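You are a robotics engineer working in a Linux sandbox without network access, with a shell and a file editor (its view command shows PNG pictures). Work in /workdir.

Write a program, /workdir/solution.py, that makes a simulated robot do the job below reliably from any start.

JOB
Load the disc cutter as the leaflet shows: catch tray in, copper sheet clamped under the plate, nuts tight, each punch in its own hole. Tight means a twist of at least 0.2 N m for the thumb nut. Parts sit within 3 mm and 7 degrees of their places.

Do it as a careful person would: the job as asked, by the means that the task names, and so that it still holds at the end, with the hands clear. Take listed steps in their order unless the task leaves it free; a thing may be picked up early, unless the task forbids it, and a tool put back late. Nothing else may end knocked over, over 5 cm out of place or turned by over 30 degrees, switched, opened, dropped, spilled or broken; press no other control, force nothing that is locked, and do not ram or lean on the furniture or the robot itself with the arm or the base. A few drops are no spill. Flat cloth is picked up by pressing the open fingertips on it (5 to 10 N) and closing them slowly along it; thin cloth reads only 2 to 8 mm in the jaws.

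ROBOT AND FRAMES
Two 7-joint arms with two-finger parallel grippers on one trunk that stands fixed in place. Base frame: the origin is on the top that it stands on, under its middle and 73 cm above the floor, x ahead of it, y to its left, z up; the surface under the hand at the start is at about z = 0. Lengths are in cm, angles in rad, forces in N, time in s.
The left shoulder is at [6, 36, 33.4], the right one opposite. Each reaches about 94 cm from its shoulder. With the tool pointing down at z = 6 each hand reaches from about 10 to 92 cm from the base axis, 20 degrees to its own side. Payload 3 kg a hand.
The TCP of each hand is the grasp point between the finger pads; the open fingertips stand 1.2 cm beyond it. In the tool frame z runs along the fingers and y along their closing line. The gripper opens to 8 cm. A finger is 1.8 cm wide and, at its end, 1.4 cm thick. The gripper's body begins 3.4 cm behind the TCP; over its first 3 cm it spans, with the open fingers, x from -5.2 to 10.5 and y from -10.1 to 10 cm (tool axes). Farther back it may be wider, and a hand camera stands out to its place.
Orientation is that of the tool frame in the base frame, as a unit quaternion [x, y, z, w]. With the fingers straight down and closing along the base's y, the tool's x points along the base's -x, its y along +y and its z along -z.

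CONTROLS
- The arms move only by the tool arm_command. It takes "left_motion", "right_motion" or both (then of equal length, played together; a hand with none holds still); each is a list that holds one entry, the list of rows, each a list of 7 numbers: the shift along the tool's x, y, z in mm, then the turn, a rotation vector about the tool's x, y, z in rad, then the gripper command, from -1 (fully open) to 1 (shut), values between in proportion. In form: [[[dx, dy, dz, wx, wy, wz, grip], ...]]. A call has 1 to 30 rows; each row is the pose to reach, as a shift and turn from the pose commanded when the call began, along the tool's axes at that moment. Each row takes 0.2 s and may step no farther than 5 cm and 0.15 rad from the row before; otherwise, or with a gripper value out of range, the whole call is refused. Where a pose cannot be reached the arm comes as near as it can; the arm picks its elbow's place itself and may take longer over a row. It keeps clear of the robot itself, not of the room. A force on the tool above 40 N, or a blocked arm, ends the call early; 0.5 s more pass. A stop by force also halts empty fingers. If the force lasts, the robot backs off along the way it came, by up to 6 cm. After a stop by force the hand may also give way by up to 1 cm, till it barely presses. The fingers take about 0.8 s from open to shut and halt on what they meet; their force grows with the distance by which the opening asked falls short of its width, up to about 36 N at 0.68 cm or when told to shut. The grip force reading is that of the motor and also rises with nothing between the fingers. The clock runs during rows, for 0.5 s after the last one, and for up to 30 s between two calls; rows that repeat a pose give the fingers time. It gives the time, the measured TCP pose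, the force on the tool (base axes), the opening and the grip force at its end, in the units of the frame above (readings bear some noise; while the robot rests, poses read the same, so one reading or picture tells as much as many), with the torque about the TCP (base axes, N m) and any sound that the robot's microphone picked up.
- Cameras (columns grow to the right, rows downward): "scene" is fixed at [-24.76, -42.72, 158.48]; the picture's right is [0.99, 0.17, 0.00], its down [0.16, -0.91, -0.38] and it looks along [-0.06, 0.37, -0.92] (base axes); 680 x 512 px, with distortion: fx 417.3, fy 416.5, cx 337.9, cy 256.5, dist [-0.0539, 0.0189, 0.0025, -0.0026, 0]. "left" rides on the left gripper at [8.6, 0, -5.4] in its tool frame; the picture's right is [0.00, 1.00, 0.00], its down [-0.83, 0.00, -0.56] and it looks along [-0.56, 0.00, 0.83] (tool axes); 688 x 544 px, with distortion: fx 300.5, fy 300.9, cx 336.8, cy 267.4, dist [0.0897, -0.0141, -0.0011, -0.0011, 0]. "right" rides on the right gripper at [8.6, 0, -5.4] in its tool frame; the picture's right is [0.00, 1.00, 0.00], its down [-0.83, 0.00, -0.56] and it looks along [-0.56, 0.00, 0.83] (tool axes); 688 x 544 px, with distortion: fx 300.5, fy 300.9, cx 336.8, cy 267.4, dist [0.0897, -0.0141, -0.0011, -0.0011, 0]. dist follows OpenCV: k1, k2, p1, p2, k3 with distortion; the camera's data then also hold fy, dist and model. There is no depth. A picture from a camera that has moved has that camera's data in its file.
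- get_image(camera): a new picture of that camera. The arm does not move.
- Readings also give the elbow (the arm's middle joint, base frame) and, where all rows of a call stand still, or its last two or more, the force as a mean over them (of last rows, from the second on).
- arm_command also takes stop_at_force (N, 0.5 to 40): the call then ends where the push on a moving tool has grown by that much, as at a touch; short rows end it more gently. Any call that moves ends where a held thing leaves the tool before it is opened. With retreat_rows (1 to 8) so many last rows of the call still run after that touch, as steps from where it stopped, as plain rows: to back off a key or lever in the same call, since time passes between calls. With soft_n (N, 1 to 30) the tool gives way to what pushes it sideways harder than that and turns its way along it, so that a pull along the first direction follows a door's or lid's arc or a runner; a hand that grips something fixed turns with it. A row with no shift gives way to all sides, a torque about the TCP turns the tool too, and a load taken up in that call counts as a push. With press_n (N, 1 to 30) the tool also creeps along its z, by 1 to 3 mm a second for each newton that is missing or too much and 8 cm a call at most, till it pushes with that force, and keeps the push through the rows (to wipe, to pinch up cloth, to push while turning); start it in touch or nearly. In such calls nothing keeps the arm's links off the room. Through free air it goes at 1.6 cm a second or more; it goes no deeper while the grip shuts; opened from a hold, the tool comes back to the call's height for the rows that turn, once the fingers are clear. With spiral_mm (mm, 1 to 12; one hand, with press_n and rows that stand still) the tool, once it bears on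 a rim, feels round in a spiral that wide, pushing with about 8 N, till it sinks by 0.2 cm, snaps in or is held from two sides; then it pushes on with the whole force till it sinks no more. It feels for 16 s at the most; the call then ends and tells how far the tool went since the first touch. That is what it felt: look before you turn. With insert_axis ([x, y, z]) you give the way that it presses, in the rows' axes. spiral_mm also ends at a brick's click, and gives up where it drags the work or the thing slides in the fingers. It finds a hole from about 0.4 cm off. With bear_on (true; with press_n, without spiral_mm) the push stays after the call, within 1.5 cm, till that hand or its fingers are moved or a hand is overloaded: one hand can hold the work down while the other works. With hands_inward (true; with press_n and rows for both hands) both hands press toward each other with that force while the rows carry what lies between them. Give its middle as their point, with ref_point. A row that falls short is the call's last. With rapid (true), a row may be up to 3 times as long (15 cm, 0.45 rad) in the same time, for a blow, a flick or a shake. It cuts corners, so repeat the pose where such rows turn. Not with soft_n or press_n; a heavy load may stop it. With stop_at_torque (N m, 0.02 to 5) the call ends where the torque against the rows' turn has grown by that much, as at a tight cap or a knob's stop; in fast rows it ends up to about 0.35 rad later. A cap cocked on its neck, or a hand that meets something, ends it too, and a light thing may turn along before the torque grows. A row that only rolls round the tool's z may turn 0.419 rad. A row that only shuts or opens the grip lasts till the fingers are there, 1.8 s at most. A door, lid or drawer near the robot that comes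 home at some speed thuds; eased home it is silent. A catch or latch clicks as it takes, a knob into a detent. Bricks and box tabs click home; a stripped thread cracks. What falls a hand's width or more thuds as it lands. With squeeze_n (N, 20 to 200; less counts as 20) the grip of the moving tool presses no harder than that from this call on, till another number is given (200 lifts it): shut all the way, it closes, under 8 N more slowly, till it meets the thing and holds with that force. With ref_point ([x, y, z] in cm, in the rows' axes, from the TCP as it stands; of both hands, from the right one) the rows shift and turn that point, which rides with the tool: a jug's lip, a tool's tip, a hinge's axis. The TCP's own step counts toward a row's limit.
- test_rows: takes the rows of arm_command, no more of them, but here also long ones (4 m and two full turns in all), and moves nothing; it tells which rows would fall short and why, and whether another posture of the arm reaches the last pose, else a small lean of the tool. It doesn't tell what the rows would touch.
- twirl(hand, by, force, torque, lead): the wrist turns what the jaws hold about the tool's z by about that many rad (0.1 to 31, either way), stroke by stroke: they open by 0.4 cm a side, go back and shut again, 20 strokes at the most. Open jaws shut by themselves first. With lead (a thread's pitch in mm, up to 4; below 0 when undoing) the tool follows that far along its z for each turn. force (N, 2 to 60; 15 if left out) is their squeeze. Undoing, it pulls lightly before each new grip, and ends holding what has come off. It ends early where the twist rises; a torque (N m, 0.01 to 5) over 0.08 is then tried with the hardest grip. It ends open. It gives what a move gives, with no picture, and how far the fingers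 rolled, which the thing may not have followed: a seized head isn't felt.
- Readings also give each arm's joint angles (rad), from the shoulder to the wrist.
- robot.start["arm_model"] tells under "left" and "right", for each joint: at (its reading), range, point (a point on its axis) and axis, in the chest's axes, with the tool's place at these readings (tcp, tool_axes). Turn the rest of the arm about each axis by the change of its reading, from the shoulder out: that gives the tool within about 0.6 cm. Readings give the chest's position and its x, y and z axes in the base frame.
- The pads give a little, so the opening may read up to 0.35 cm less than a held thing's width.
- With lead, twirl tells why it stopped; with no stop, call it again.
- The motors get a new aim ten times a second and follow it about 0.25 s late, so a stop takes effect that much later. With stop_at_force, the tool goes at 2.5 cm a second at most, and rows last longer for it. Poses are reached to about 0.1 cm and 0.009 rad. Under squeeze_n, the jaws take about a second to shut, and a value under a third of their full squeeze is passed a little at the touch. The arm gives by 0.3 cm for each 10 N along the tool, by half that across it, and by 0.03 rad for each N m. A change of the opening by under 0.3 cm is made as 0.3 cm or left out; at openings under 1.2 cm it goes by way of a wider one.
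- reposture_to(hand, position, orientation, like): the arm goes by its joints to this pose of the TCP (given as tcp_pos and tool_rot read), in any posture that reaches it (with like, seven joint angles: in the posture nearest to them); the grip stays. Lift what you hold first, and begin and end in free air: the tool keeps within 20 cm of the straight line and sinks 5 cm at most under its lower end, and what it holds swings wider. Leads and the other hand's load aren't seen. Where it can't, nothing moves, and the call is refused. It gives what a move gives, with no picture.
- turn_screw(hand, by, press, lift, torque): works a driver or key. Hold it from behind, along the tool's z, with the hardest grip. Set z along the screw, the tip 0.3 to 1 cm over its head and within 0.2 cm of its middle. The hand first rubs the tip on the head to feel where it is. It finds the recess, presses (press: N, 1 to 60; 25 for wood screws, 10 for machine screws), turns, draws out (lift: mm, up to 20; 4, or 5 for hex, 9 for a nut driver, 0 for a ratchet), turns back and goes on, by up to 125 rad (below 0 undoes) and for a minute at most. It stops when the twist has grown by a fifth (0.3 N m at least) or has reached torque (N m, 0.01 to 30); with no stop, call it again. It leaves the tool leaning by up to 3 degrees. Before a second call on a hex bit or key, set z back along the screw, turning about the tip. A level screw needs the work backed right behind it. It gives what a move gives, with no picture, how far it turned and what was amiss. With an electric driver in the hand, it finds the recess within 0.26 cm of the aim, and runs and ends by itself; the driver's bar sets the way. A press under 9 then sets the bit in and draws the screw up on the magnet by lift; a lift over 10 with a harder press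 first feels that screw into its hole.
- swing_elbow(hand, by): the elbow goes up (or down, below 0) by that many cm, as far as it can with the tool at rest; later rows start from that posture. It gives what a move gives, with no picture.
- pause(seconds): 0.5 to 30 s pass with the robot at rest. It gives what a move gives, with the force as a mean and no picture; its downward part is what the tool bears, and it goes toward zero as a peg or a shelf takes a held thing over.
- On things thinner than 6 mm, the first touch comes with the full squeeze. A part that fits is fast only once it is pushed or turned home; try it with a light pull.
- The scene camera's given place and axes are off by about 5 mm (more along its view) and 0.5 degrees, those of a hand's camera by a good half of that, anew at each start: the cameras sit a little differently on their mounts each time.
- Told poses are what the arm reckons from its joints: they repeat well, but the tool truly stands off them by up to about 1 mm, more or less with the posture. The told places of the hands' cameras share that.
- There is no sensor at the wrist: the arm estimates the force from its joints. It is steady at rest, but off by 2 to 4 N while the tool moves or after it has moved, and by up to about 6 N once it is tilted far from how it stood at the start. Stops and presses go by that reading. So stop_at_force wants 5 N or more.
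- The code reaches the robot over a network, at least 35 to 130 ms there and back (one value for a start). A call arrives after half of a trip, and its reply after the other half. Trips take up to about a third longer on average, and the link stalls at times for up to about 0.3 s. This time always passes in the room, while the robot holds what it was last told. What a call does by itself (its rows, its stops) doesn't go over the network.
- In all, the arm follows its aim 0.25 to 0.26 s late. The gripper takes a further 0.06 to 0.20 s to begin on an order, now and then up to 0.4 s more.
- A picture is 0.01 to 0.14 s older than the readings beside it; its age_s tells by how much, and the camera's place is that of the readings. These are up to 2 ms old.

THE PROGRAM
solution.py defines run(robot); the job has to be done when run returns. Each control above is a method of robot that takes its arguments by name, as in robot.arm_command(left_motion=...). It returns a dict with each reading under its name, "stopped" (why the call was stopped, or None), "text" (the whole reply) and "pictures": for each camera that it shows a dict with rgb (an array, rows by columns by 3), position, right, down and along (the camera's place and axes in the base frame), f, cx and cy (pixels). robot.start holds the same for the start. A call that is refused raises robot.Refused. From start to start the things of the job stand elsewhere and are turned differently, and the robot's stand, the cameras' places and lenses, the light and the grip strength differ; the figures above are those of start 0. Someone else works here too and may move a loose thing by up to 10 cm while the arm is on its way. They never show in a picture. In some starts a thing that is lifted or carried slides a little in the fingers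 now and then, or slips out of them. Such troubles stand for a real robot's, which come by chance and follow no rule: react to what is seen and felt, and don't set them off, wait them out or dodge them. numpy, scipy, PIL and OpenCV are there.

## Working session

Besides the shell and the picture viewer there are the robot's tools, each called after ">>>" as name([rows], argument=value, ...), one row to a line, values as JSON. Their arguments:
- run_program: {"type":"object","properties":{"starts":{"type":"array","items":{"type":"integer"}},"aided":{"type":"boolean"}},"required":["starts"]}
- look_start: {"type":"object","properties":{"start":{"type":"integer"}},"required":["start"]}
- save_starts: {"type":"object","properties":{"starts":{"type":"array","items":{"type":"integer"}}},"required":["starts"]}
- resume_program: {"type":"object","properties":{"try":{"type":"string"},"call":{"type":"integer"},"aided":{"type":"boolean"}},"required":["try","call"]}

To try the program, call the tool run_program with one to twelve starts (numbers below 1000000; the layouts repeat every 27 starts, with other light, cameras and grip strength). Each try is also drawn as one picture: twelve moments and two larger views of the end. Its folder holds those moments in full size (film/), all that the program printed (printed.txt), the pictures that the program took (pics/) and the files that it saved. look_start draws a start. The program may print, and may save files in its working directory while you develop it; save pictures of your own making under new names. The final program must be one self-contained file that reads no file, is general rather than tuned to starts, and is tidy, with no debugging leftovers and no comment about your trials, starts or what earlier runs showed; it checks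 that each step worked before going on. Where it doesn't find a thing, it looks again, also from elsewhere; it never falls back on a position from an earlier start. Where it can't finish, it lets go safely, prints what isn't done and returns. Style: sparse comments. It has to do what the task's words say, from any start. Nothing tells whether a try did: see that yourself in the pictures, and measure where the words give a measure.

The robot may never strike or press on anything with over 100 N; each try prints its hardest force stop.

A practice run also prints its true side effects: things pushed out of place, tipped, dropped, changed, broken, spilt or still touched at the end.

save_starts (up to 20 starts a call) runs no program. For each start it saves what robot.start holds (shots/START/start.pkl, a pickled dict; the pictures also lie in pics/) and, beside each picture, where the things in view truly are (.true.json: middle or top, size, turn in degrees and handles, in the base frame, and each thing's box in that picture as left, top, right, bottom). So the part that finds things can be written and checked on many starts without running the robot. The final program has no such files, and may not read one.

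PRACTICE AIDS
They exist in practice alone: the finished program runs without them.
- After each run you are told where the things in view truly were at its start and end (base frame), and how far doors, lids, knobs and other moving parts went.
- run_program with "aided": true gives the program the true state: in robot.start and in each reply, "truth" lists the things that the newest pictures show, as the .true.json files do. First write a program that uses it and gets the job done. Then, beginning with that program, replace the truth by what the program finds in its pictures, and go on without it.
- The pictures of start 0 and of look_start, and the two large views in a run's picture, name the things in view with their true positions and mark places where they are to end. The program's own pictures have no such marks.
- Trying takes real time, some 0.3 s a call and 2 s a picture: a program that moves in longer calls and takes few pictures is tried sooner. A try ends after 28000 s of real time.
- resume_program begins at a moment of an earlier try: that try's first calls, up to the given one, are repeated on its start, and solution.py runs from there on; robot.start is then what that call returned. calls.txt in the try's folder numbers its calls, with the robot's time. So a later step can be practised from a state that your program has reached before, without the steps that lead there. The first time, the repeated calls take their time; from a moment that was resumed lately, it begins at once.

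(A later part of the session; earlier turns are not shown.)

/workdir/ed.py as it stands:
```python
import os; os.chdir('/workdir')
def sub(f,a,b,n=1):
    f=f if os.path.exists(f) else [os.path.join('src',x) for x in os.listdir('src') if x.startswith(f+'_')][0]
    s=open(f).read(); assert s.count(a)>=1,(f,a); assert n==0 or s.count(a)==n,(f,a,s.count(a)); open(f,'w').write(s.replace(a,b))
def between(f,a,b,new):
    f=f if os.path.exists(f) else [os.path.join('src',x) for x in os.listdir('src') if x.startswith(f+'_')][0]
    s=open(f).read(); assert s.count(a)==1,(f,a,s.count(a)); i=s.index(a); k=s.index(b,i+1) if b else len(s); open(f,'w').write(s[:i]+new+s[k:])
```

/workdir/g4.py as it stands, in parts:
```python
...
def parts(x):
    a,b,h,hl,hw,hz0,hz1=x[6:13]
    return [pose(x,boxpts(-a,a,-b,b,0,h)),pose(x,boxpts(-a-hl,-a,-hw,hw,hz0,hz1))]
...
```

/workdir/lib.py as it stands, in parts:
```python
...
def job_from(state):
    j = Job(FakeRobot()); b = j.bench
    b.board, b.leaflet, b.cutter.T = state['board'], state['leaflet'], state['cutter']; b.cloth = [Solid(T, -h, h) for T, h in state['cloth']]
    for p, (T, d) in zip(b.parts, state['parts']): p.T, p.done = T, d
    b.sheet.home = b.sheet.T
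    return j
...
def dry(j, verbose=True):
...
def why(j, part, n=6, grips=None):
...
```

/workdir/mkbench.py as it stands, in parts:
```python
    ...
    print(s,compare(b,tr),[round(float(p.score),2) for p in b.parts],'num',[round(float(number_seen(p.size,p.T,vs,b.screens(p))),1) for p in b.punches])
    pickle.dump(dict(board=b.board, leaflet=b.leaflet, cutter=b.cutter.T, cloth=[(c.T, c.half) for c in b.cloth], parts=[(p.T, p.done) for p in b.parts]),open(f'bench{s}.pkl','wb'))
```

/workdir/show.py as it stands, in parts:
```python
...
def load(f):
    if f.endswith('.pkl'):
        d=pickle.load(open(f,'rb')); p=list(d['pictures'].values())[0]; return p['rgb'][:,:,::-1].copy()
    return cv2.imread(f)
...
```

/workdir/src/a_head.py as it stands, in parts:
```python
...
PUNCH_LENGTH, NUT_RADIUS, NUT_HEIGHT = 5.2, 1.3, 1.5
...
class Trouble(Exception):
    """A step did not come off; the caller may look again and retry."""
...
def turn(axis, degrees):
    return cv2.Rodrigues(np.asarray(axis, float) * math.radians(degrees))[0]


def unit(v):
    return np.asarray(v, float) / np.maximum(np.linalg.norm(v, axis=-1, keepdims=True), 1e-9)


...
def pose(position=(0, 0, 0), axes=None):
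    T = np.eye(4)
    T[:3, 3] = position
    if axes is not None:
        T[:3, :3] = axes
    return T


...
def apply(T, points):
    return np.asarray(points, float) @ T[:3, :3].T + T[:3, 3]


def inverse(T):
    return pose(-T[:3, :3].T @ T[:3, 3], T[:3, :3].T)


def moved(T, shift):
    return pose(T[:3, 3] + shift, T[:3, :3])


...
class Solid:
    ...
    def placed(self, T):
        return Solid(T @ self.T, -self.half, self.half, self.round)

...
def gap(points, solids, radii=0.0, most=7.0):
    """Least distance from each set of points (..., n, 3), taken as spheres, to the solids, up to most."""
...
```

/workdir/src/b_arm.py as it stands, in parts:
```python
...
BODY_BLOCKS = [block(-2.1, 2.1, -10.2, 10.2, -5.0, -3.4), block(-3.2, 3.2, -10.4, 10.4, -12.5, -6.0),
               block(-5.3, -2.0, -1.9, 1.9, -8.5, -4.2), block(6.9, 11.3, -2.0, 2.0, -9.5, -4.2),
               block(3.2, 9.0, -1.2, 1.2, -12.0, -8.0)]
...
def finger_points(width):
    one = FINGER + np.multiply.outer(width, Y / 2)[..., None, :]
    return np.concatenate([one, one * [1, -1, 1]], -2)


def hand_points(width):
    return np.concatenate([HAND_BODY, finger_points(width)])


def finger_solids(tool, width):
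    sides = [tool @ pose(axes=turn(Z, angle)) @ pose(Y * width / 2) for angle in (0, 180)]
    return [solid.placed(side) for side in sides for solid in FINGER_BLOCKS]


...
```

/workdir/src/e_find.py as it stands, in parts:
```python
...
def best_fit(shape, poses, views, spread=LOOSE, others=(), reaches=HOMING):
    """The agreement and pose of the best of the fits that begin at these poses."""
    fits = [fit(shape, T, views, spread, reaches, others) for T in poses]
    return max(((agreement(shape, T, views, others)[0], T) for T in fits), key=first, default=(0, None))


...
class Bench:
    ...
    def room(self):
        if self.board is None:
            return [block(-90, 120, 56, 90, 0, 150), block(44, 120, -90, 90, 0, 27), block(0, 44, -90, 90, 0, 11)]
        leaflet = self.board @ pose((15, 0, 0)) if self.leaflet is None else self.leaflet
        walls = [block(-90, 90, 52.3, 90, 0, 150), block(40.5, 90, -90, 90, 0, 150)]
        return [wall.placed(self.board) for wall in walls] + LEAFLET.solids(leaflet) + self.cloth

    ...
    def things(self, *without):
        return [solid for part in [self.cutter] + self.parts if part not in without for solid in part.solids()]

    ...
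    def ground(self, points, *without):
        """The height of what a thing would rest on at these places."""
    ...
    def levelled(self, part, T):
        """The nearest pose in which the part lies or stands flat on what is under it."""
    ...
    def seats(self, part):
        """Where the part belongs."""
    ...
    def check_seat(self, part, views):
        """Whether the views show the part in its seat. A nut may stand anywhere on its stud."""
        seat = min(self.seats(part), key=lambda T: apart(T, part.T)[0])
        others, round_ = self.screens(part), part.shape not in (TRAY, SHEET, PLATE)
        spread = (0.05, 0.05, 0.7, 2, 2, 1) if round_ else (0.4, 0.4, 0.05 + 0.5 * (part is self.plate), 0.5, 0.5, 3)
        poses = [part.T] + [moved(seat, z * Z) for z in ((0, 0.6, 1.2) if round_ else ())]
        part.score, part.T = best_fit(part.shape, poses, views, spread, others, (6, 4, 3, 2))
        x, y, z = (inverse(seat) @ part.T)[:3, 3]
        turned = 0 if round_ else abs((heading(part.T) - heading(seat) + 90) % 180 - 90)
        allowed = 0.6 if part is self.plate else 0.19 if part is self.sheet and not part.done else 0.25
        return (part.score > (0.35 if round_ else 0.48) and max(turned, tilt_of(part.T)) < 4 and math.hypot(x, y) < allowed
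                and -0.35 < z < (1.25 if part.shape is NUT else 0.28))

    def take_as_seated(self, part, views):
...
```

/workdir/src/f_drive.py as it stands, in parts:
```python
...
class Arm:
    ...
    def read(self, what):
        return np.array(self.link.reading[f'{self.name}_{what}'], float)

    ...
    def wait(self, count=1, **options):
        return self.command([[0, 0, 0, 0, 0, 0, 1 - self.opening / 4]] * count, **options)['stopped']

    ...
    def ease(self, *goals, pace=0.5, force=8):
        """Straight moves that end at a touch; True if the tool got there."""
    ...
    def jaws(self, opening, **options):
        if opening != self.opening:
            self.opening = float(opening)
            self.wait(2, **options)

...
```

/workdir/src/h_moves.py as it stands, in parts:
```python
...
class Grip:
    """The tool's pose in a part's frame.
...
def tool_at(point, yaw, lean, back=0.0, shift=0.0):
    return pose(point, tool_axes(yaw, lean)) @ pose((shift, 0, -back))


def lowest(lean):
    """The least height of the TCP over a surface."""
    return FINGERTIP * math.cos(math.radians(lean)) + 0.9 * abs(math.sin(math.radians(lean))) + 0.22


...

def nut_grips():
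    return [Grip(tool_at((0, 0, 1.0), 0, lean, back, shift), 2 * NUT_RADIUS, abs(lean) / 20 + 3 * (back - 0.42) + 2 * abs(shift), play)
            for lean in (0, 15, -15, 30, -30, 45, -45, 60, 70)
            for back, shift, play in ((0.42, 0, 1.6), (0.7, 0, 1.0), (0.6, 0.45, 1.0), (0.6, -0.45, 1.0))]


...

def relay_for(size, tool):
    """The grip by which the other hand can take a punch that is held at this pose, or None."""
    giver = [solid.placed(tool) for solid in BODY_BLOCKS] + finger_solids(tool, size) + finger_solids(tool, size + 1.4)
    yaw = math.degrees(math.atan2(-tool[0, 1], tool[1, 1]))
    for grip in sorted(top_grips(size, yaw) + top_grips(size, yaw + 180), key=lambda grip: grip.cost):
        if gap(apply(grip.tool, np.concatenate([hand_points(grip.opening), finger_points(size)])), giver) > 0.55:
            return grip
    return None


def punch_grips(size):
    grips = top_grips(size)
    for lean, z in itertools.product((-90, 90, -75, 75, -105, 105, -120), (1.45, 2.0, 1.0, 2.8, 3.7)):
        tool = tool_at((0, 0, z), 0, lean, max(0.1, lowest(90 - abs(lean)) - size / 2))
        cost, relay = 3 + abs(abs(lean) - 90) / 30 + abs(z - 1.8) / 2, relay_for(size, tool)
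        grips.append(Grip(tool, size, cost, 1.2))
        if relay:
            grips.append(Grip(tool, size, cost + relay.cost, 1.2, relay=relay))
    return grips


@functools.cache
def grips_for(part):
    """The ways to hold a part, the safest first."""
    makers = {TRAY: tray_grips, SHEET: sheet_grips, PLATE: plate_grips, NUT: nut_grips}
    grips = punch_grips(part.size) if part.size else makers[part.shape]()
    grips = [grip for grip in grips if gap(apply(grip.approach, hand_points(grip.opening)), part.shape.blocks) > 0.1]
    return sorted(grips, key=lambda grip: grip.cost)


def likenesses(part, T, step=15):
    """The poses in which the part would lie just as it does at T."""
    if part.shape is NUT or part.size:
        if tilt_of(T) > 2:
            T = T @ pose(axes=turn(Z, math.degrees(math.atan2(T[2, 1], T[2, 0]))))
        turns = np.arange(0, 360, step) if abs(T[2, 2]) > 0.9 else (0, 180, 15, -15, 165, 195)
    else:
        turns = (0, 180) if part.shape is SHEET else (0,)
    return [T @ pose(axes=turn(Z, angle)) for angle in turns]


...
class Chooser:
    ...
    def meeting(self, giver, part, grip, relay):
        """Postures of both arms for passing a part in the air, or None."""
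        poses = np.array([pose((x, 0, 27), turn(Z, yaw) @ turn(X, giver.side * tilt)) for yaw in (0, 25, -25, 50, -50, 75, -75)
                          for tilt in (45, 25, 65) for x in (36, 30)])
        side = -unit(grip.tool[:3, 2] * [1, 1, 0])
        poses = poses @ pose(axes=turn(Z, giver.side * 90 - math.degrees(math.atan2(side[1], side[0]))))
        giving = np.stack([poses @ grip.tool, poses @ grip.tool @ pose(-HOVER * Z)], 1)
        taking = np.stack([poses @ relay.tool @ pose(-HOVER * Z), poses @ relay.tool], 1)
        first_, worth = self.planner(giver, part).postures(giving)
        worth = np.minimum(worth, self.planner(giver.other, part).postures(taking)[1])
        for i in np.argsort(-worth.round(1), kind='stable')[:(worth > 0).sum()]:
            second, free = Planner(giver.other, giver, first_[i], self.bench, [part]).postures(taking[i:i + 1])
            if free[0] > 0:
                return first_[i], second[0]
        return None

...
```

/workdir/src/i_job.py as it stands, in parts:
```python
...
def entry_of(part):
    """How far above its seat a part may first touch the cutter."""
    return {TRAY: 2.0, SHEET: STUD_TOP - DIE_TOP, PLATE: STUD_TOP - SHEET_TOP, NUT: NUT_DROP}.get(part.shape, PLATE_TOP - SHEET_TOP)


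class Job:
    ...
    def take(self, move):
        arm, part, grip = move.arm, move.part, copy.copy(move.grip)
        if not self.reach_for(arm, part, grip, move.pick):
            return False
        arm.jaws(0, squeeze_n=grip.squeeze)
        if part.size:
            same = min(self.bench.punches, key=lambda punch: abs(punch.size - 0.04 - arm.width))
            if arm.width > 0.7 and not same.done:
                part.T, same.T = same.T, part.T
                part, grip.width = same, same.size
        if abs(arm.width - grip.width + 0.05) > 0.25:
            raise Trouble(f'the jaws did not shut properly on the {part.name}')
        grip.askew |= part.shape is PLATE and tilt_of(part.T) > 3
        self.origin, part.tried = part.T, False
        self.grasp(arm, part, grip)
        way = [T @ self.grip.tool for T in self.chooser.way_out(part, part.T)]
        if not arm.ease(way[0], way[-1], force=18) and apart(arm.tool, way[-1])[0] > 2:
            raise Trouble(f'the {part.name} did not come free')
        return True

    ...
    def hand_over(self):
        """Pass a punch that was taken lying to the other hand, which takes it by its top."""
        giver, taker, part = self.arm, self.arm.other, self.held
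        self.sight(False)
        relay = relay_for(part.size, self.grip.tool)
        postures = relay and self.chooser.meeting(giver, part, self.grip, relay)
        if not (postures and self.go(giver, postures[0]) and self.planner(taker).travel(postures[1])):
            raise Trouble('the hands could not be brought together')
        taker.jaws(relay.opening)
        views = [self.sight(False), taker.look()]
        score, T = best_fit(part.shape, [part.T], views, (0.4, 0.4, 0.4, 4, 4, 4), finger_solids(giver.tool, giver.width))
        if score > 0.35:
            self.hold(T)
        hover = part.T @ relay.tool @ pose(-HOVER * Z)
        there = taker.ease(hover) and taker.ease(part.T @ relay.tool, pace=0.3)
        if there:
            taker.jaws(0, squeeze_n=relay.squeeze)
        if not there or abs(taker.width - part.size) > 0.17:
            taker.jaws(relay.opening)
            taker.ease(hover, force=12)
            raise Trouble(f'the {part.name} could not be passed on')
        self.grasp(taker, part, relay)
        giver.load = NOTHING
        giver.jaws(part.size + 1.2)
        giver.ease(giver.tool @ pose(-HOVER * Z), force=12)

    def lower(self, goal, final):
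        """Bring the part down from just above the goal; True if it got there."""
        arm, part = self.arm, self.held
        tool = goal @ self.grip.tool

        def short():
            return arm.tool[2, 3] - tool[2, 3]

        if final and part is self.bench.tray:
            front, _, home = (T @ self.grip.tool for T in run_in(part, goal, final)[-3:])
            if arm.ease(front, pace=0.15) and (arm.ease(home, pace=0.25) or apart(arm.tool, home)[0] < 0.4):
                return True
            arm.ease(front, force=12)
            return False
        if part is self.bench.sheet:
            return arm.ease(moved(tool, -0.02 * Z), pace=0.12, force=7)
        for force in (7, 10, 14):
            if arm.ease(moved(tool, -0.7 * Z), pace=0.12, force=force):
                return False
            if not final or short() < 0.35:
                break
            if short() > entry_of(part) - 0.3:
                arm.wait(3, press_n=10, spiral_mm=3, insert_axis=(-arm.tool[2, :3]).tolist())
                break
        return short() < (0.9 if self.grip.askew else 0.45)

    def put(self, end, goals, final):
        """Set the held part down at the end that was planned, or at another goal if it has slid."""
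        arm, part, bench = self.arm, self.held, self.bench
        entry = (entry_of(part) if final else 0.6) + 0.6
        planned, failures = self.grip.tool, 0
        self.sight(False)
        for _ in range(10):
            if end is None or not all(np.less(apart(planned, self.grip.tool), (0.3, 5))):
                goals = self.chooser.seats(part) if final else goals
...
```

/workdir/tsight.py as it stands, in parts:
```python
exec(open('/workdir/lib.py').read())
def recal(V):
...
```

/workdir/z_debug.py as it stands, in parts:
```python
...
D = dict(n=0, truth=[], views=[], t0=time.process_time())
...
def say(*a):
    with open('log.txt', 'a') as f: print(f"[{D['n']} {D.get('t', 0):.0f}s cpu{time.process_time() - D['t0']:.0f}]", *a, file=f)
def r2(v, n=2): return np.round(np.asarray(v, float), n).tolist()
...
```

```bash
cd /workdir && cat > /tmp/e.py <<'EOF'
from ed import *
between('h', "def nut_grips", "@functools.cache\ndef grips_for", '''def relay_for(size, tool):
    """The grip by which the other hand can take a punch of this size, or a nut, that is held at this pose; or None."""
    yaw = math.degrees(math.atan2(-tool[0, 1], tool[1, 1]))
    if size:
        grips = top_grips(size, yaw) + top_grips(size, yaw + 180)
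    else:
        grips = [Grip(tool_at((0, 0, 1.5), yaw + 90, 0), 2 * NUT_RADIUS)]
    width = grips[0].width
    giver = [solid.placed(tool) for solid in BODY_BLOCKS] + finger_solids(tool, width) + finger_solids(tool, width + 1.4)
    for grip in sorted(grips, key=lambda grip: grip.cost):
        if gap(apply(grip.tool, np.concatenate([hand_points(grip.opening), finger_points(width)])), giver) > 0.55 - 0.2 * (not size):
            return grip
    return None


def nut_grips():
    """A nut that lies upside down is turned over by passing it to the other hand."""
    grips = [Grip(tool_at((0, 0, 1.0), 0, lean, back, shift), 2 * NUT_RADIUS, abs(lean) / 20 + 3 * (back - 0.42) + 2 * abs(shift), play)
             for lean in (0, 15, -15, 30, -30, 45, -45, 60, 70)
             for back, shift, play in ((0.42, 0, 1.6), (0.7, 0, 1.0), (0.6, 0.45, 1.0), (0.6, -0.45, 1.0))]
    for lean, rise in itertools.product((0, 15, -15, 30, 45, 60, 90), (0, 0.25)):
        tool = pose(NUT_HEIGHT * Z, turn(X, 180)) @ tool_at((0, 0, 0.55), 0, lean, 0.9 + rise)
        grips.append(Grip(tool, 2 * NUT_RADIUS, 6 + abs(lean) / 20 + 3 * rise, 1.4, relay=relay_for(None, tool)))
    return grips


def top_grips(size, yaw=0):
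    return [Grip(tool_at((0, 0, z), yaw, lean), size, abs(lean) / 15 + 2 * (z - 4.3), play)
            for lean in (0, 15, -15, 30, -30) for z, play in ((4.3, 1.6), (4.8, 1.0))]


def end_grips(size):
    """A lying punch can be taken by its ends, to be laid where there is more room."""
    lying = pose((0, -PUNCH_LENGTH / 2, size / 2), np.array([Z, X, Y]).T)
    return [Grip(inverse(lying) @ tool_at((shift, 0, lowest(lean) + rise), yaw, lean), PUNCH_LENGTH,
                 6 + abs(lean) / 20 + abs(shift) + 2 * rise, 1.0, askew=True)
            for yaw in (0, 180) for lean in (0, 20, -20) for shift in (0, 0.6, -0.6) for rise in (0, size / 4)]


def punch_grips(size):
    grips = top_grips(size) + end_grips(size)
    for lean, z in itertools.product((-90, 90, -75, 75, -105, 105, -120), (1.45, 2.0, 1.0, 2.8, 3.7)):
        tool = tool_at((0, 0, z), 0, lean, max(0.1, lowest(90 - abs(lean)) - size / 2))
        cost, relay = 3 + abs(abs(lean) - 90) / 30 + abs(z - 1.8) / 2, relay_for(size, tool)
        grips.append(Grip(tool, size, cost, 1.2))
        if relay:
            grips.append(Grip(tool, size, cost + relay.cost, 1.2, relay=relay))
    return grips


''')
between('h', "        poses = np.array([pose((x, 0, 27)", "        giving = ", '''        across = unit(grip.tool[:3, 2] - relay.tool[:3, 2]) * -giver.side
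        up = (grip.tool + relay.tool)[:3, :3] @ [0.2, 0, -1]
        ahead = unit(np.cross(across, up))
        level = np.array([ahead, across, np.cross(ahead, across)])
        poses = np.array([pose((x, 0, 27), turn(Z, yaw) @ turn(X, tilt) @ level) for yaw in (0, 25, -25, 50, -50, 75, -75)
                          for tilt in (0, 20, -20) for x in (36, 30)])
''')
sub('i', "        if part.size:\n            same =", "        if part.size == grip.width:\n            same =")
sub('i', '''"""Pass a punch that was taken lying to the other hand, which takes it by its top."""''', '''"""Pass a part that was taken lying to the other hand, which takes it by its top."""''')
sub('i', "abs(taker.width - part.size) > 0.17", "abs(taker.width - relay.width + 0.03) > 0.17")
sub('i', "giver.jaws(part.size + 1.2)", "giver.jaws(relay.width + 1.2)")
between('i', "        for force in (7, 10, 14):", "    def put(", '''        if not final:
            arm.ease(moved(tool, -1.2 * Z), pace=0.12, force=7)
            return True
        for force in (7, 10, 14):
            if arm.ease(moved(tool, -0.9 * Z), pace=0.12, force=force):
                return False
            if short() < 0.35:
                break
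            if short() > entry_of(part) - 0.3:
                arm.wait(3, press_n=10, spiral_mm=3, insert_axis=(-arm.tool[2, :3]).tolist())
                break
        return short() < 0.45

''')
sub('e', """        part.score, part.T = best_fit(part.shape, poses, views, spread, others, (6, 4, 3, 2))
""", """        part.score, part.T = best_fit(part.shape, poses, views, spread, others, (6, 4, 3, 2))
        if part.size:
            # Black punches show poorly against each other, so the seat has the benefit of the doubt.
            score, T = best_fit(part.shape, [seat], views, (0.05, 0.05, 0.08, 1, 1, 1), others, (3, 2))
            if score > part.score - 0.12:
                part.score, part.T = score, T
""")
sub('e', "(0.35 if round_ else 0.48)", "(0.3 if part.size else 0.35 if round_ else 0.48)")
EOF
PYTHONPATH=. python3 /tmp/e.py; cat > tdrop.py <<'EOF'
# tdrop.py KIND N seed : can a part that lies anywhere be got to its seat?
exec(open('/workdir/lib.py').read())
kind, count, seed = sys.argv[1], int(sys.argv[2]), int(sys.argv[3]); rng = np.random.default_rng(seed); res = []
benches = [pickle.load(open(f'bench{s}.pkl', 'rb')) for s in (0, 1, 10, 21, 25, 26)]
while len(res) < count:
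    j = job_from(benches[rng.integers(len(benches))]); b = j.bench
    p = b.punches[rng.integers(6)] if kind == 'punch' else b.nuts[1]
    for q in b.parts[:b.parts.index(p)]:
        q.T = b.seats(q)[0]; q.done = True
    for q in b.parts[b.parts.index(p) + 1:]: q.T = None; q.done = True
    p.T = None
    axes = turn(Z, rng.uniform(0, 360)) @ turn(Y, {'punch': 90, 'flip': 180, 'rim': 90, 'nut': 0}[kind])
    xy = np.r_[rng.uniform(-22, 20), rng.uniform(-30, 32), 3]
    T = b.levelled(p, pose(apply(b.board, xy), axes) @ pose(-p.shape.middle)); pts = apply(T, p.shape.points)
    if gap(pts, b.room() + b.trunk + b.things(p)) < -0.05 or np.ptp(b.ground(pts, p)) > 0.05: continue
    p.T = T; t = time.time(); out = dry(j); ok = p.done
    res.append(ok)
    if not ok or len(sys.argv) > 4: print(p.name, (apply(inverse(b.board), apply(T, p.shape.middle))).round(1), 'dir', round(math.degrees(math.atan2(T[1, 2], T[0, 2]))), out, f'{time.time() - t:.0f}s', flush=True)
print(kind, sum(res), '/', len(res))
EOF
(python3 tdrop.py punch 40 1 > o1.txt 2>&1 &  python3 tdrop.py flip 8 1 v > o2.txt 2>&1; wait); cut -c1-220 o1.txt o2.txt
```

```text
16 mm punch [-15.9  28.8   0.8] dir -18 ['TROUBLE the 16 mm punch cannot be taken 2s'] 2s
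16 mm punch [7.  1.  1.7] dir -30 ['TROUBLE the 16 mm punch cannot be taken 2s'] 2s
10 mm punch [6.3 5.4 1.4] dir 67 ['TROUBLE the 10 mm punch cannot be taken 2s'] 2s
punch 37 / 40
thumb nut [-15.9  28.8   0.8] dir -18 ['TROUBLE the thumb nut cannot be taken 1s'] 1s
thumb nut [-4.2 21.3  1.7] dir 112 ['thumb nut r  RELAY y-90 l01.5 g[0.0, -0.0, 0.0] c6.0+1.3+0.2 y142 l-0>y-90 l-0 1s'] 1s
thumb nut [-20.8  16.7   0.8] dir -162 ['TROUBLE the thumb nut cannot be taken 1s'] 1s
thumb nut [-8.2 18.9  1.7] dir -166 ['thumb nut r  RELAY y-90 l01.5 g[0.0, -0.0, 0.0] c6.0+0.3+0.1 y149 l-0>y-105 l0 1s'] 1s
thumb nut [-16.4  -5.    0.8] dir 163 ['thumb nut r  RELAY y-90 l01.5 g[0.0, -0.0, 0.0] c6.0+0.0+0.1 y148 l-0>y-105 l-0 1s'] 1s
thumb nut [19.2 29.6  0.8] dir 175 ['thumb nut l  RELAY y-90 l01.5 g[0.0, -0.0, 0.0] c6.0+0.0+0.2 y-50 l0>y90 l0 1s'] 1s
thumb nut [  0.7 -12.8   1.6] dir -99 ['thumb nut l  RELAY y-90 l01.5 g[0.0, -0.0, -0.2] c6.8+2.7+0.2 y-84 l-0>y105 l-0 1s'] 1s
thumb nut [ -0.3 -22.8   1.6] dir -11 ['thumb nut l  RELAY y-90 l01.5 g[0.0, -0.0, 0.0] c6.0+0.0+0.2 y-116 l0>y105 l0 1s'] 1s
flip 6 / 8
```

```bash
cd /workdir && cat > /tmp/e.py <<'EOF'
from ed import *
between('h', "def end_grips", "def punch_grips", '''def rescue_grips(size):
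    """A punch that lies in a tight spot can be taken by its ends or aslant, to be laid where there is more room."""
    ground = inverse(pose((0, -PUNCH_LENGTH / 2, size / 2), np.array([Z, X, Y]).T))
    grips = []
    for yaw, lean, rise in itertools.product((0, 180), (0, 20, -20), (0, size / 4)):
        cost, height = 6 + abs(lean) / 20 + 2 * rise, lowest(lean) + rise
        for shift in (0, 0.6, -0.6):
            grips.append(Grip(ground @ tool_at((shift, 0, height), yaw, lean), PUNCH_LENGTH, cost + abs(shift), 1.0, askew=True))
        for slant in (20, -20, 40, -40, 60, -60) * (lean == 0):
            play = (size + 2 * math.sin(math.radians(abs(slant)))) / math.cos(math.radians(slant)) - size + 0.7
            tool, approach = (ground @ tool_at((0, 0, height), yaw + 90 + angle, 0) for angle in (0, slant))
            grips.append(Grip(tool, size, cost + 1 + abs(slant) / 30, play, approach, askew=True))
    return grips


''')
sub('h', "end_grips(size)", "rescue_grips(size)")
EOF
PYTHONPATH=. python3 /tmp/e.py; sed -i 's/rng.uniform(-22, 20), rng.uniform(-30, 32)/rng.uniform(-18, 18), rng.uniform(-28, 28)/' tdrop.py; (python3 tdrop.py punch 120 2 > o1.txt 2>&1 &  (python3 tdrop.py flip 50 1; python3 tdrop.py rim 50 2; python3 tdrop.py nut 50 3) > o2.txt 2>&1; wait); cut -c1-220 o1.txt o2.txt
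```

```text
Still running in the background as job /tmp/bash_jobs.1000/a609c68fdac6 (pid 7969).
```

```bash
cd /workdir && cat > z_drop.py <<'EOF'


# practice only: let parts go on their way, to try the recovery
DROPS = [0, 1, 2, 3, 4, 5, 8]
_swing = Arm.swing
def swing(self, q):
    j = D['job']
    if j.held and j.arm is self and j.bench.parts.index(j.held) in DROPS:
        rng = D.setdefault('rng', np.random.default_rng(int(1000 * abs(j.bench.cutter.T[0, 3])) % 9973))
        DROPS.remove(j.bench.parts.index(j.held)); u = rng.uniform(0.2, 0.9)
        if _swing(self, self.joints + u * (q - self.joints)):
            say('DROP', j.held.name, round(u, 2), r2(self.tool[:3, 3] - j.bench.board[:3, 3], 1))
            self.jaws(min(self.width + 1.2, 8)); self.wait(3); self.jaws(0)
            raise Trouble('a part slipped out of the fingers ' + str(len(DROPS)))
    return _swing(self, q)
Arm.swing = swing
EOF
cat o1.txt o2.txt | cut -c1-200
```

```text
10 mm punch [15.4 15.9  0.5] dir 107 ['TROUBLE the 10 mm punch cannot be taken 2s'] 2s
14 mm punch [17.6 26.   0.7] dir -145 ['TROUBLE the 14 mm punch cannot be taken 2s'] 2s
10 mm punch [9.7 2.3 1.4] dir -105 ['TROUBLE the 10 mm punch cannot be taken 2s'] 2s
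22 mm punch [-4.7 11.7  2. ] dir -124 ['TROUBLE the 22 mm punch cannot be taken 4s'] 4s
thumb nut [-12.6  26.    0.8] dir -171 ['TROUBLE the thumb nut cannot be taken 1s'] 1s
thumb nut [ 8.9 -3.2  1.7] dir 103 ['TROUBLE the thumb nut cannot be taken 1s'] 1s
thumb nut [ 9.1 -9.1  1.6] dir -13 ['TROUBLE the thumb nut cannot be taken 1s'] 1s
flip 47 / 50
thumb nut [5.7 3.5 2.2] dir 99 ['TROUBLE the thumb nut cannot be taken 1s'] 1s
thumb nut [16.8 10.3  1.3] dir -132 ['TROUBLE the thumb nut cannot be taken 0s'] 0s
thumb nut [-11.3  -8.6   1.3] dir 141 ['TROUBLE the thumb nut cannot be taken 1s'] 1s
thumb nut [  9.9 -10.2   2.2] dir -39 ['TROUBLE the thumb nut cannot be taken 0s'] 0s
thumb nut [ 6.9 -9.   2.2] dir 179 ['TROUBLE the thumb nut cannot be taken 1s'] 1s
thumb nut [9.  4.2 2.2] dir -23 ['TROUBLE the thumb nut cannot be taken 0s'] 0s
thumb nut [-17.6  18.3   1.3] dir 107 ['TROUBLE the thumb nut cannot be taken 0s'] 0s
thumb nut [-7.7 22.9  2.2] dir -139 ['TROUBLE the thumb nut cannot be taken 0s'] 0s
thumb nut [-15.7 -17.7   1.3] dir -83 ['TROUBLE the thumb nut cannot be taken 1s'] 1s
thumb nut [-16.1  26.7   1.3] dir -74 ['TROUBLE the thumb nut cannot be taken 0s'] 0s
thumb nut [-1.9 17.1  2.2] dir 139 ['TROUBLE the thumb nut cannot be taken 1s'] 1s
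thumb nut [ 2.1 12.   2.2] dir -42 ['TROUBLE the thumb nut cannot be taken 0s'] 0s
thumb nut [  1.8 -11.8   2.2] dir 69 ['TROUBLE the thumb nut cannot be taken 0s'] 0s
thumb nut [16.8 24.9  1.3] dir 42 ['TROUBLE the thumb nut cannot be taken 0s'] 0s
thumb nut [ 6.9 21.9  2.2] dir -134 ['TROUBLE the thumb nut cannot be taken 1s'] 1s
thumb nut [ 5.4 25.3  2.2] dir 106 ['TROUBLE the thumb nut cannot be taken 1s'] 1s
thumb nut [-15.6  18.4   1.3] dir 70 ['TROUBLE the thumb nut cannot be taken 0s'] 0s
thumb nut [-8.3 12.   2.2] dir -33 ['TROUBLE the thumb nut cannot be taken 1s'] 1s
thumb nut [-15.3  13.7   1.3] dir 85 ['TROUBLE the thumb nut cannot be taken 1s'] 1s
thumb nut [-7.8 -0.7  2.2] dir -108 ['TROUBLE the thumb nut cannot be taken 0s'] 0s
thumb nut [ 6.2 13.1  2.2] dir 124 ['TROUBLE the thumb nut cannot be taken 0s'] 0s
thumb nut [-17.6  22.    1.3] dir 95 ['TROUBLE the thumb nut cannot be taken 0s'] 0s
thumb nut [-12.5  -3.8   1.3] dir 61 ['TROUBLE the thumb nut cannot be taken 1s'] 1s
thumb nut [17.6 26.   1.3] dir -145 ['TROUBLE the thumb nut cannot be taken 0s'] 0s
thumb nut [ -0.3 -14.4   2.2] dir -136 ['TROUBLE the thumb nut cannot be taken 3s'] 3s
thumb nut [  5.2 -15.7   2.2] dir 127 ['TROUBLE the thumb nut cannot be taken 1s'] 1s
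thumb nut [-12.3 -13.6   1.3] dir -138 ['TROUBLE the thumb nut cannot be taken 1s'] 1s
thumb nut [-11.6 -10.8   1.3] dir 57 ['TROUBLE the thumb nut cannot be taken 1s'] 1s
thumb nut [-11.5  13.3   1.3] dir 116 ['TROUBLE the thumb nut cannot be taken 1s'] 1s
thumb nut [  5.6 -15.8   2.2] dir 131 ['TROUBLE the thumb nut cannot be taken 1s'] 1s
thumb nut [-8.7 -3.4  2.2] dir -172 ['TROUBLE the thumb nut cannot be taken 3s'] 3s
thumb nut [-12.  -21.2   1.3] dir 85 ['TROUBLE the thumb nut cannot be taken 1s'] 1s
rim 18 / 50
thumb nut [10.8  4.6  1.7] dir 0 ['TROUBLE the thumb nut cannot be taken 1s'] 1s
thumb nut [11.9  8.8  1.7] dir 0 ['TROUBLE the thumb nut cannot be taken 1s'] 1s
thumb nut [-13.8  22.1   0.8] dir 0 ['TROUBLE the thumb nut cannot be taken 1s'] 1s
thumb nut [11.2 -3.7  1.6] dir 0 ['TROUBLE the thumb nut cannot be taken 1s'] 1s
thumb nut [-6.1 -2.2  1.6] dir 0 ['TROUBLE the thumb nut cannot be taken 1s'] 1s
nut 45 / 50
```

```bash
cd /workdir && cut -c1-120 o1.txt; cat > t.py <<'EOF'
exec(open('/workdir/lib.py').read())
j = job_from(pickle.load(open('bench1.pkl', 'rb'))); b = j.bench; p = b.nuts[1]
for q in b.parts[:4]: q.T = b.seats(q)[0]; q.done = True
for q in b.parts[5:]: q.T = None; q.done = True
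for xy, yaw in (((-12.5, -3.8, 3), 61), ((-12, -21, 3), 85)):
    p.T = b.levelled(p, pose(apply(b.board, xy), turn(Z, yaw) @ turn(Y, 90)) @ pose(-p.shape.middle)); why(j, p, 5)
p.T = b.levelled(p, pose(apply(b.board, (10.8, 4.6, 3))) @ pose(-p.shape.middle)); why(j, p, 3)
EOF
python3 t.py
```

```text
10 mm punch [15.4 15.9  0.5] dir 107 ['TROUBLE the 10 mm punch cannot be taken 2s'] 2s
14 mm punch [17.6 26.   0.7] dir -145 ['TROUBLE the 14 mm punch cannot be taken 2s'] 2s
10 mm punch [9.7 2.3 1.4] dir -105 ['TROUBLE the 10 mm punch cannot be taken 2s'] 2s
22 mm punch [-4.7 11.7  2. ] dir -124 ['TROUBLE the 22 mm punch cannot be taken 4s'] 4s
16 mm punch [10.8 -4.9  1.7] dir -162 ['TROUBLE the 16 mm punch cannot be taken 2s'] 2s
12 mm punch [17.4 21.9  0.6] dir 29 ['TROUBLE the 12 mm punch cannot be taken 2s'] 2s
19 mm punch [-5.6  4.5  1.8] dir -76 ['TROUBLE the 19 mm punch cannot be taken 2s'] 2s
14 mm punch [-5.6 -5.   1.6] dir -97 ['TROUBLE the 14 mm punch cannot be taken 2s'] 2s
10 mm punch [-16.2  23.5   0.5] dir -97 ['TROUBLE the 10 mm punch cannot be taken 2s'] 2s
punch 111 / 120
    y61 l-0 grip [ 1.15 -0.    0.95] [0. 0.] {'sf': 0.26} ik L/R [0.7, 1.0]
    y61 l-0 grip [ 1.15 -0.    0.95] [0. 0.] {'tb': 0.07, 'sf': 0.26} ik L/R [-0.5, 1.0]
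    y61 l-0 grip [ 0.9  -0.    0.95] [0. 0.] {'sf': 0.02} ik L/R [0.8, 1.0]
    y61 l-0 grip [ 0.9  -0.    0.95] [0. 0.] {'tb': 0.07, 'sf': 0.01} ik L/R [-0.5, 1.0]
    y61 l-30 grip [ 1.   -0.    0.38] [0. 0.] {'sb': -0.02, 'sf': -0.19} ik L/R [1.0, -0.6]
    y85 l-0 grip [ 1.15 -0.    0.95] [0. 0.] {'sf': 0.26} ik L/R [1.0, -0.1]
    y85 l-0 grip [ 1.15 -0.    0.95] [0. 0.] {'sf': 0.26} ik L/R [1.0, -0.3]
    y85 l-0 grip [ 0.9  -0.    0.95] [0. 0.] {'sf': 0.02} ik L/R [1.0, -0.1]
    y85 l-0 grip [ 0.9  -0.    0.95] [0. 0.] {'sf': 0.01} ik L/R [1.0, -0.3]
    y85 l-30 grip [ 1.   -0.    0.38] [0. 0.] {'sb': -0.02, 'sf': -0.19} ik L/R [0.3, -0.1]
    y-45 l15 grip [0.18 0.   1.68] [0. 0.] {'sf': -0.26} ik L/R [1.0, 1.0]
    y-0 l30 grip [0.21 0.   1.36] [0. 0.] {'sf': -0.3} ik L/R [-0.0, -0.0]
    y180 l30 grip [0.21 0.   1.36] [0. 0.] {'tb': -0.27, 'sf': -0.3} ik L/R [0.6, 0.6]
```

```bash
cd /workdir && cat > /tmp/e.py <<'EOF'
from ed import *
between('h', "def nut_grips", "def top_grips", '''def nut_grips():
    """A nut on its rim is let go half upright and falls the rest of the way; one upside down goes to the other hand."""
    width, holds = 2 * NUT_RADIUS, ((0.42, 0, 1.6), (0.7, 0, 1.0), (0.6, 0.45, 1.0), (0.6, -0.45, 1.0), (1.2, 0, 1.0))
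    grips = [Grip(tool_at((0, 0, 1.0), 0, lean, back, shift), width, abs(lean) / 20 + 3 * (back - 0.42) + 2 * abs(shift), play)
             for lean in (0, 15, -15, 30, -30, 45, -45, 60, 70) for back, shift, play in holds]
    for (lean, leaning), back in itertools.product(((90, 42), (70, 30), (-72, -22)), (0.5, 0.9)):
        grips.append(Grip(tool_at((0, 0, 1.0), 0, leaning, back + 0.4), width, 5 + back + (lean < 0), 1.2,
                          tool_at((0, 0, 1.0), 0, lean, back), askew=True))
    for lean, back in itertools.product((0, 15, -15, 30), (0.9, 1.15, 1.6)):
        tool = pose(NUT_HEIGHT * Z, turn(X, 180)) @ tool_at((0, 0, 0.55), 0, lean, back)
        grips.append(Grip(tool, width, 4 + abs(lean) / 20 + 2 * back, 1.2, relay=relay_for(None, tool)))
    return grips


''')
EOF
PYTHONPATH=. python3 /tmp/e.py; ( (python3 tdrop.py rim 40 2; python3 tdrop.py rim 4 5 v) > o1.txt 2>&1 &  (python3 tdrop.py flip 30 1; python3 tdrop.py nut 30 3) > o2.txt 2>&1; wait); cut -c1-250 o1.txt o2.txt | sed "s/'TROUBLE the thumb nut//"
```

```text
thumb nut [5.7 3.5 2.2] dir 99 [ cannot be taken 1s'] 1s
thumb nut [16.8 10.3  1.3] dir -132 [ cannot be taken 0s'] 0s
thumb nut [  9.9 -10.2   2.2] dir -39 [ cannot be taken 0s'] 0s
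thumb nut [ 6.9 -9.   2.2] dir 179 [ cannot be taken 0s'] 0s
thumb nut [-17.6  18.3   1.3] dir 107 [ cannot be taken 0s'] 0s
thumb nut [-7.7 22.9  2.2] dir -139 [ cannot be taken 0s'] 0s
thumb nut [-16.1  26.7   1.3] dir -74 [ cannot be taken 0s'] 0s
thumb nut [ 2.1 12.   2.2] dir -42 [ cannot be taken 0s'] 0s
thumb nut [  1.8 -11.8   2.2] dir 69 [ cannot be taken 0s'] 0s
thumb nut [16.8 24.9  1.3] dir 42 [ cannot be taken 0s'] 0s
thumb nut [-15.6  18.4   1.3] dir 70 [ cannot be taken 0s'] 0s
thumb nut [-8.3 12.   2.2] dir -33 [ cannot be taken 0s'] 0s
thumb nut [ 6.2 13.1  2.2] dir 124 [ cannot be taken 0s'] 0s
thumb nut [-17.6  22.    1.3] dir 95 [ cannot be taken 0s'] 0s
thumb nut [17.6 26.   1.3] dir -145 [ cannot be taken 0s'] 0s
rim 25 / 40
thumb nut [  0.6 -12.    2.2] dir -69 [ cannot be taken 0s'] 0s
thumb nut [-2.3 26.6  2.2] dir 84 ['thumb nut r ASIDE[-14.0, 11.0, 0.0] T0 ASKEW g[-0.5, 0.0, 1.2] c6.5+3.0+0.9 y84 l68>y60 l-22 10s', 'thumb nut r   g[0.0, 0.0, 1.4] c0.0+0.0+0.2 y135 l0>y90 l0 0s'] 10s
thumb nut [-15.8   3.1   1.3] dir -116 ['thumb nut r   g[0.4, 0.0, 1.1] c3.5+0.8+0.7 y64 l-20>y-75 l70 0s'] 0s
thumb nut [-15.7  10.    1.3] dir -43 ['thumb nut r   g[0.4, 0.0, 1.1] c3.5+2.2+0.7 y137 l-20>y-75 l70 0s'] 0s
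rim 3 / 4
thumb nut [-12.6  26.    0.8] dir -171 [ cannot be taken 1s'] 1s
flip 29 / 30
nut 30 / 30
```

```bash
cd /workdir && ls && wc -l src/*.py && cat dev.sh build.sh lg.sh
```

```text
bench0.pkl
bench1.pkl
bench10.pkl
bench11.pkl
bench13.pkl
bench21.pkl
bench25.pkl
bench26.pkl
bench29.pkl
bench4.pkl
bench44.pkl
bench5.pkl
bench7.pkl
build.sh
c3.pkl
dev.py
dev.sh
e1.py
e2.py
e3.py
e4.py
e5.py
e6.py
e7.py
ed.py
ehead.py
g1.py
g2.py
g3.py
g4.py
g5.py
k1.py
k2.py
lg.sh
lib.py
mkbench.py
mkexp.py
mkstate.py
o1.txt
o2.txt
pics
runs
s1.py
shots
show.py
solution.py
src
start0
state.pkl
state_021.pkl
summ.py
summ2.py
t.py
tdrop.py
tdry.py
tf.sh
tfind.py
tsight.py
v.png
x1.py
x2.py
x3.py
x4.py
x5.py
x6.py
x7.py
xlib.py
z_debug.py
z_drop.py
   179 src/a_head.py
    92 src/b_arm.py
    98 src/c_view.py
   201 src/d_fit.py
   386 src/e_find.py
   110 src/f_drive.py
   145 src/g_plan.py
   361 src/h_moves.py
   472 src/i_job.py
  2044 total
#!/bin/bash
cd /workdir; ./build.sh src/*.py z_debug.py "$@"; python3 -m pyflakes solution.py 2>/dev/null | head; python3 -c "import ast;ast.parse(open('solution.py').read())"
#!/bin/bash
cat "$@" > /workdir/solution.py
#!/bin/bash
# lg.sh RUN [pattern-to-drop] : compact log
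cat /workdir/runs/$1/log.txt | awk "/NO WAY/{if(p)next;p=1;print;next}{p=0;print}" | sed -E 's/^\[([0-9]+) ([0-9]+)s cpu[0-9]+\]/\1/; s/ mm punch//; s/truetilt/tt/g; s/stop arm_command .\x27(stop_at_force|press_n)\x27: ([0-9]+)./\1 \2/; s/stop_at_force/stop/; s/\(the readings.*\| tcp/| tcp/; s/\[\x27stops so far[^]]*\]//; s/ \[\]$//; s/thumb //; s/guide //; s/copper //; s/catch //; s/, /,/g' | cut -c1-${W:-165}
```

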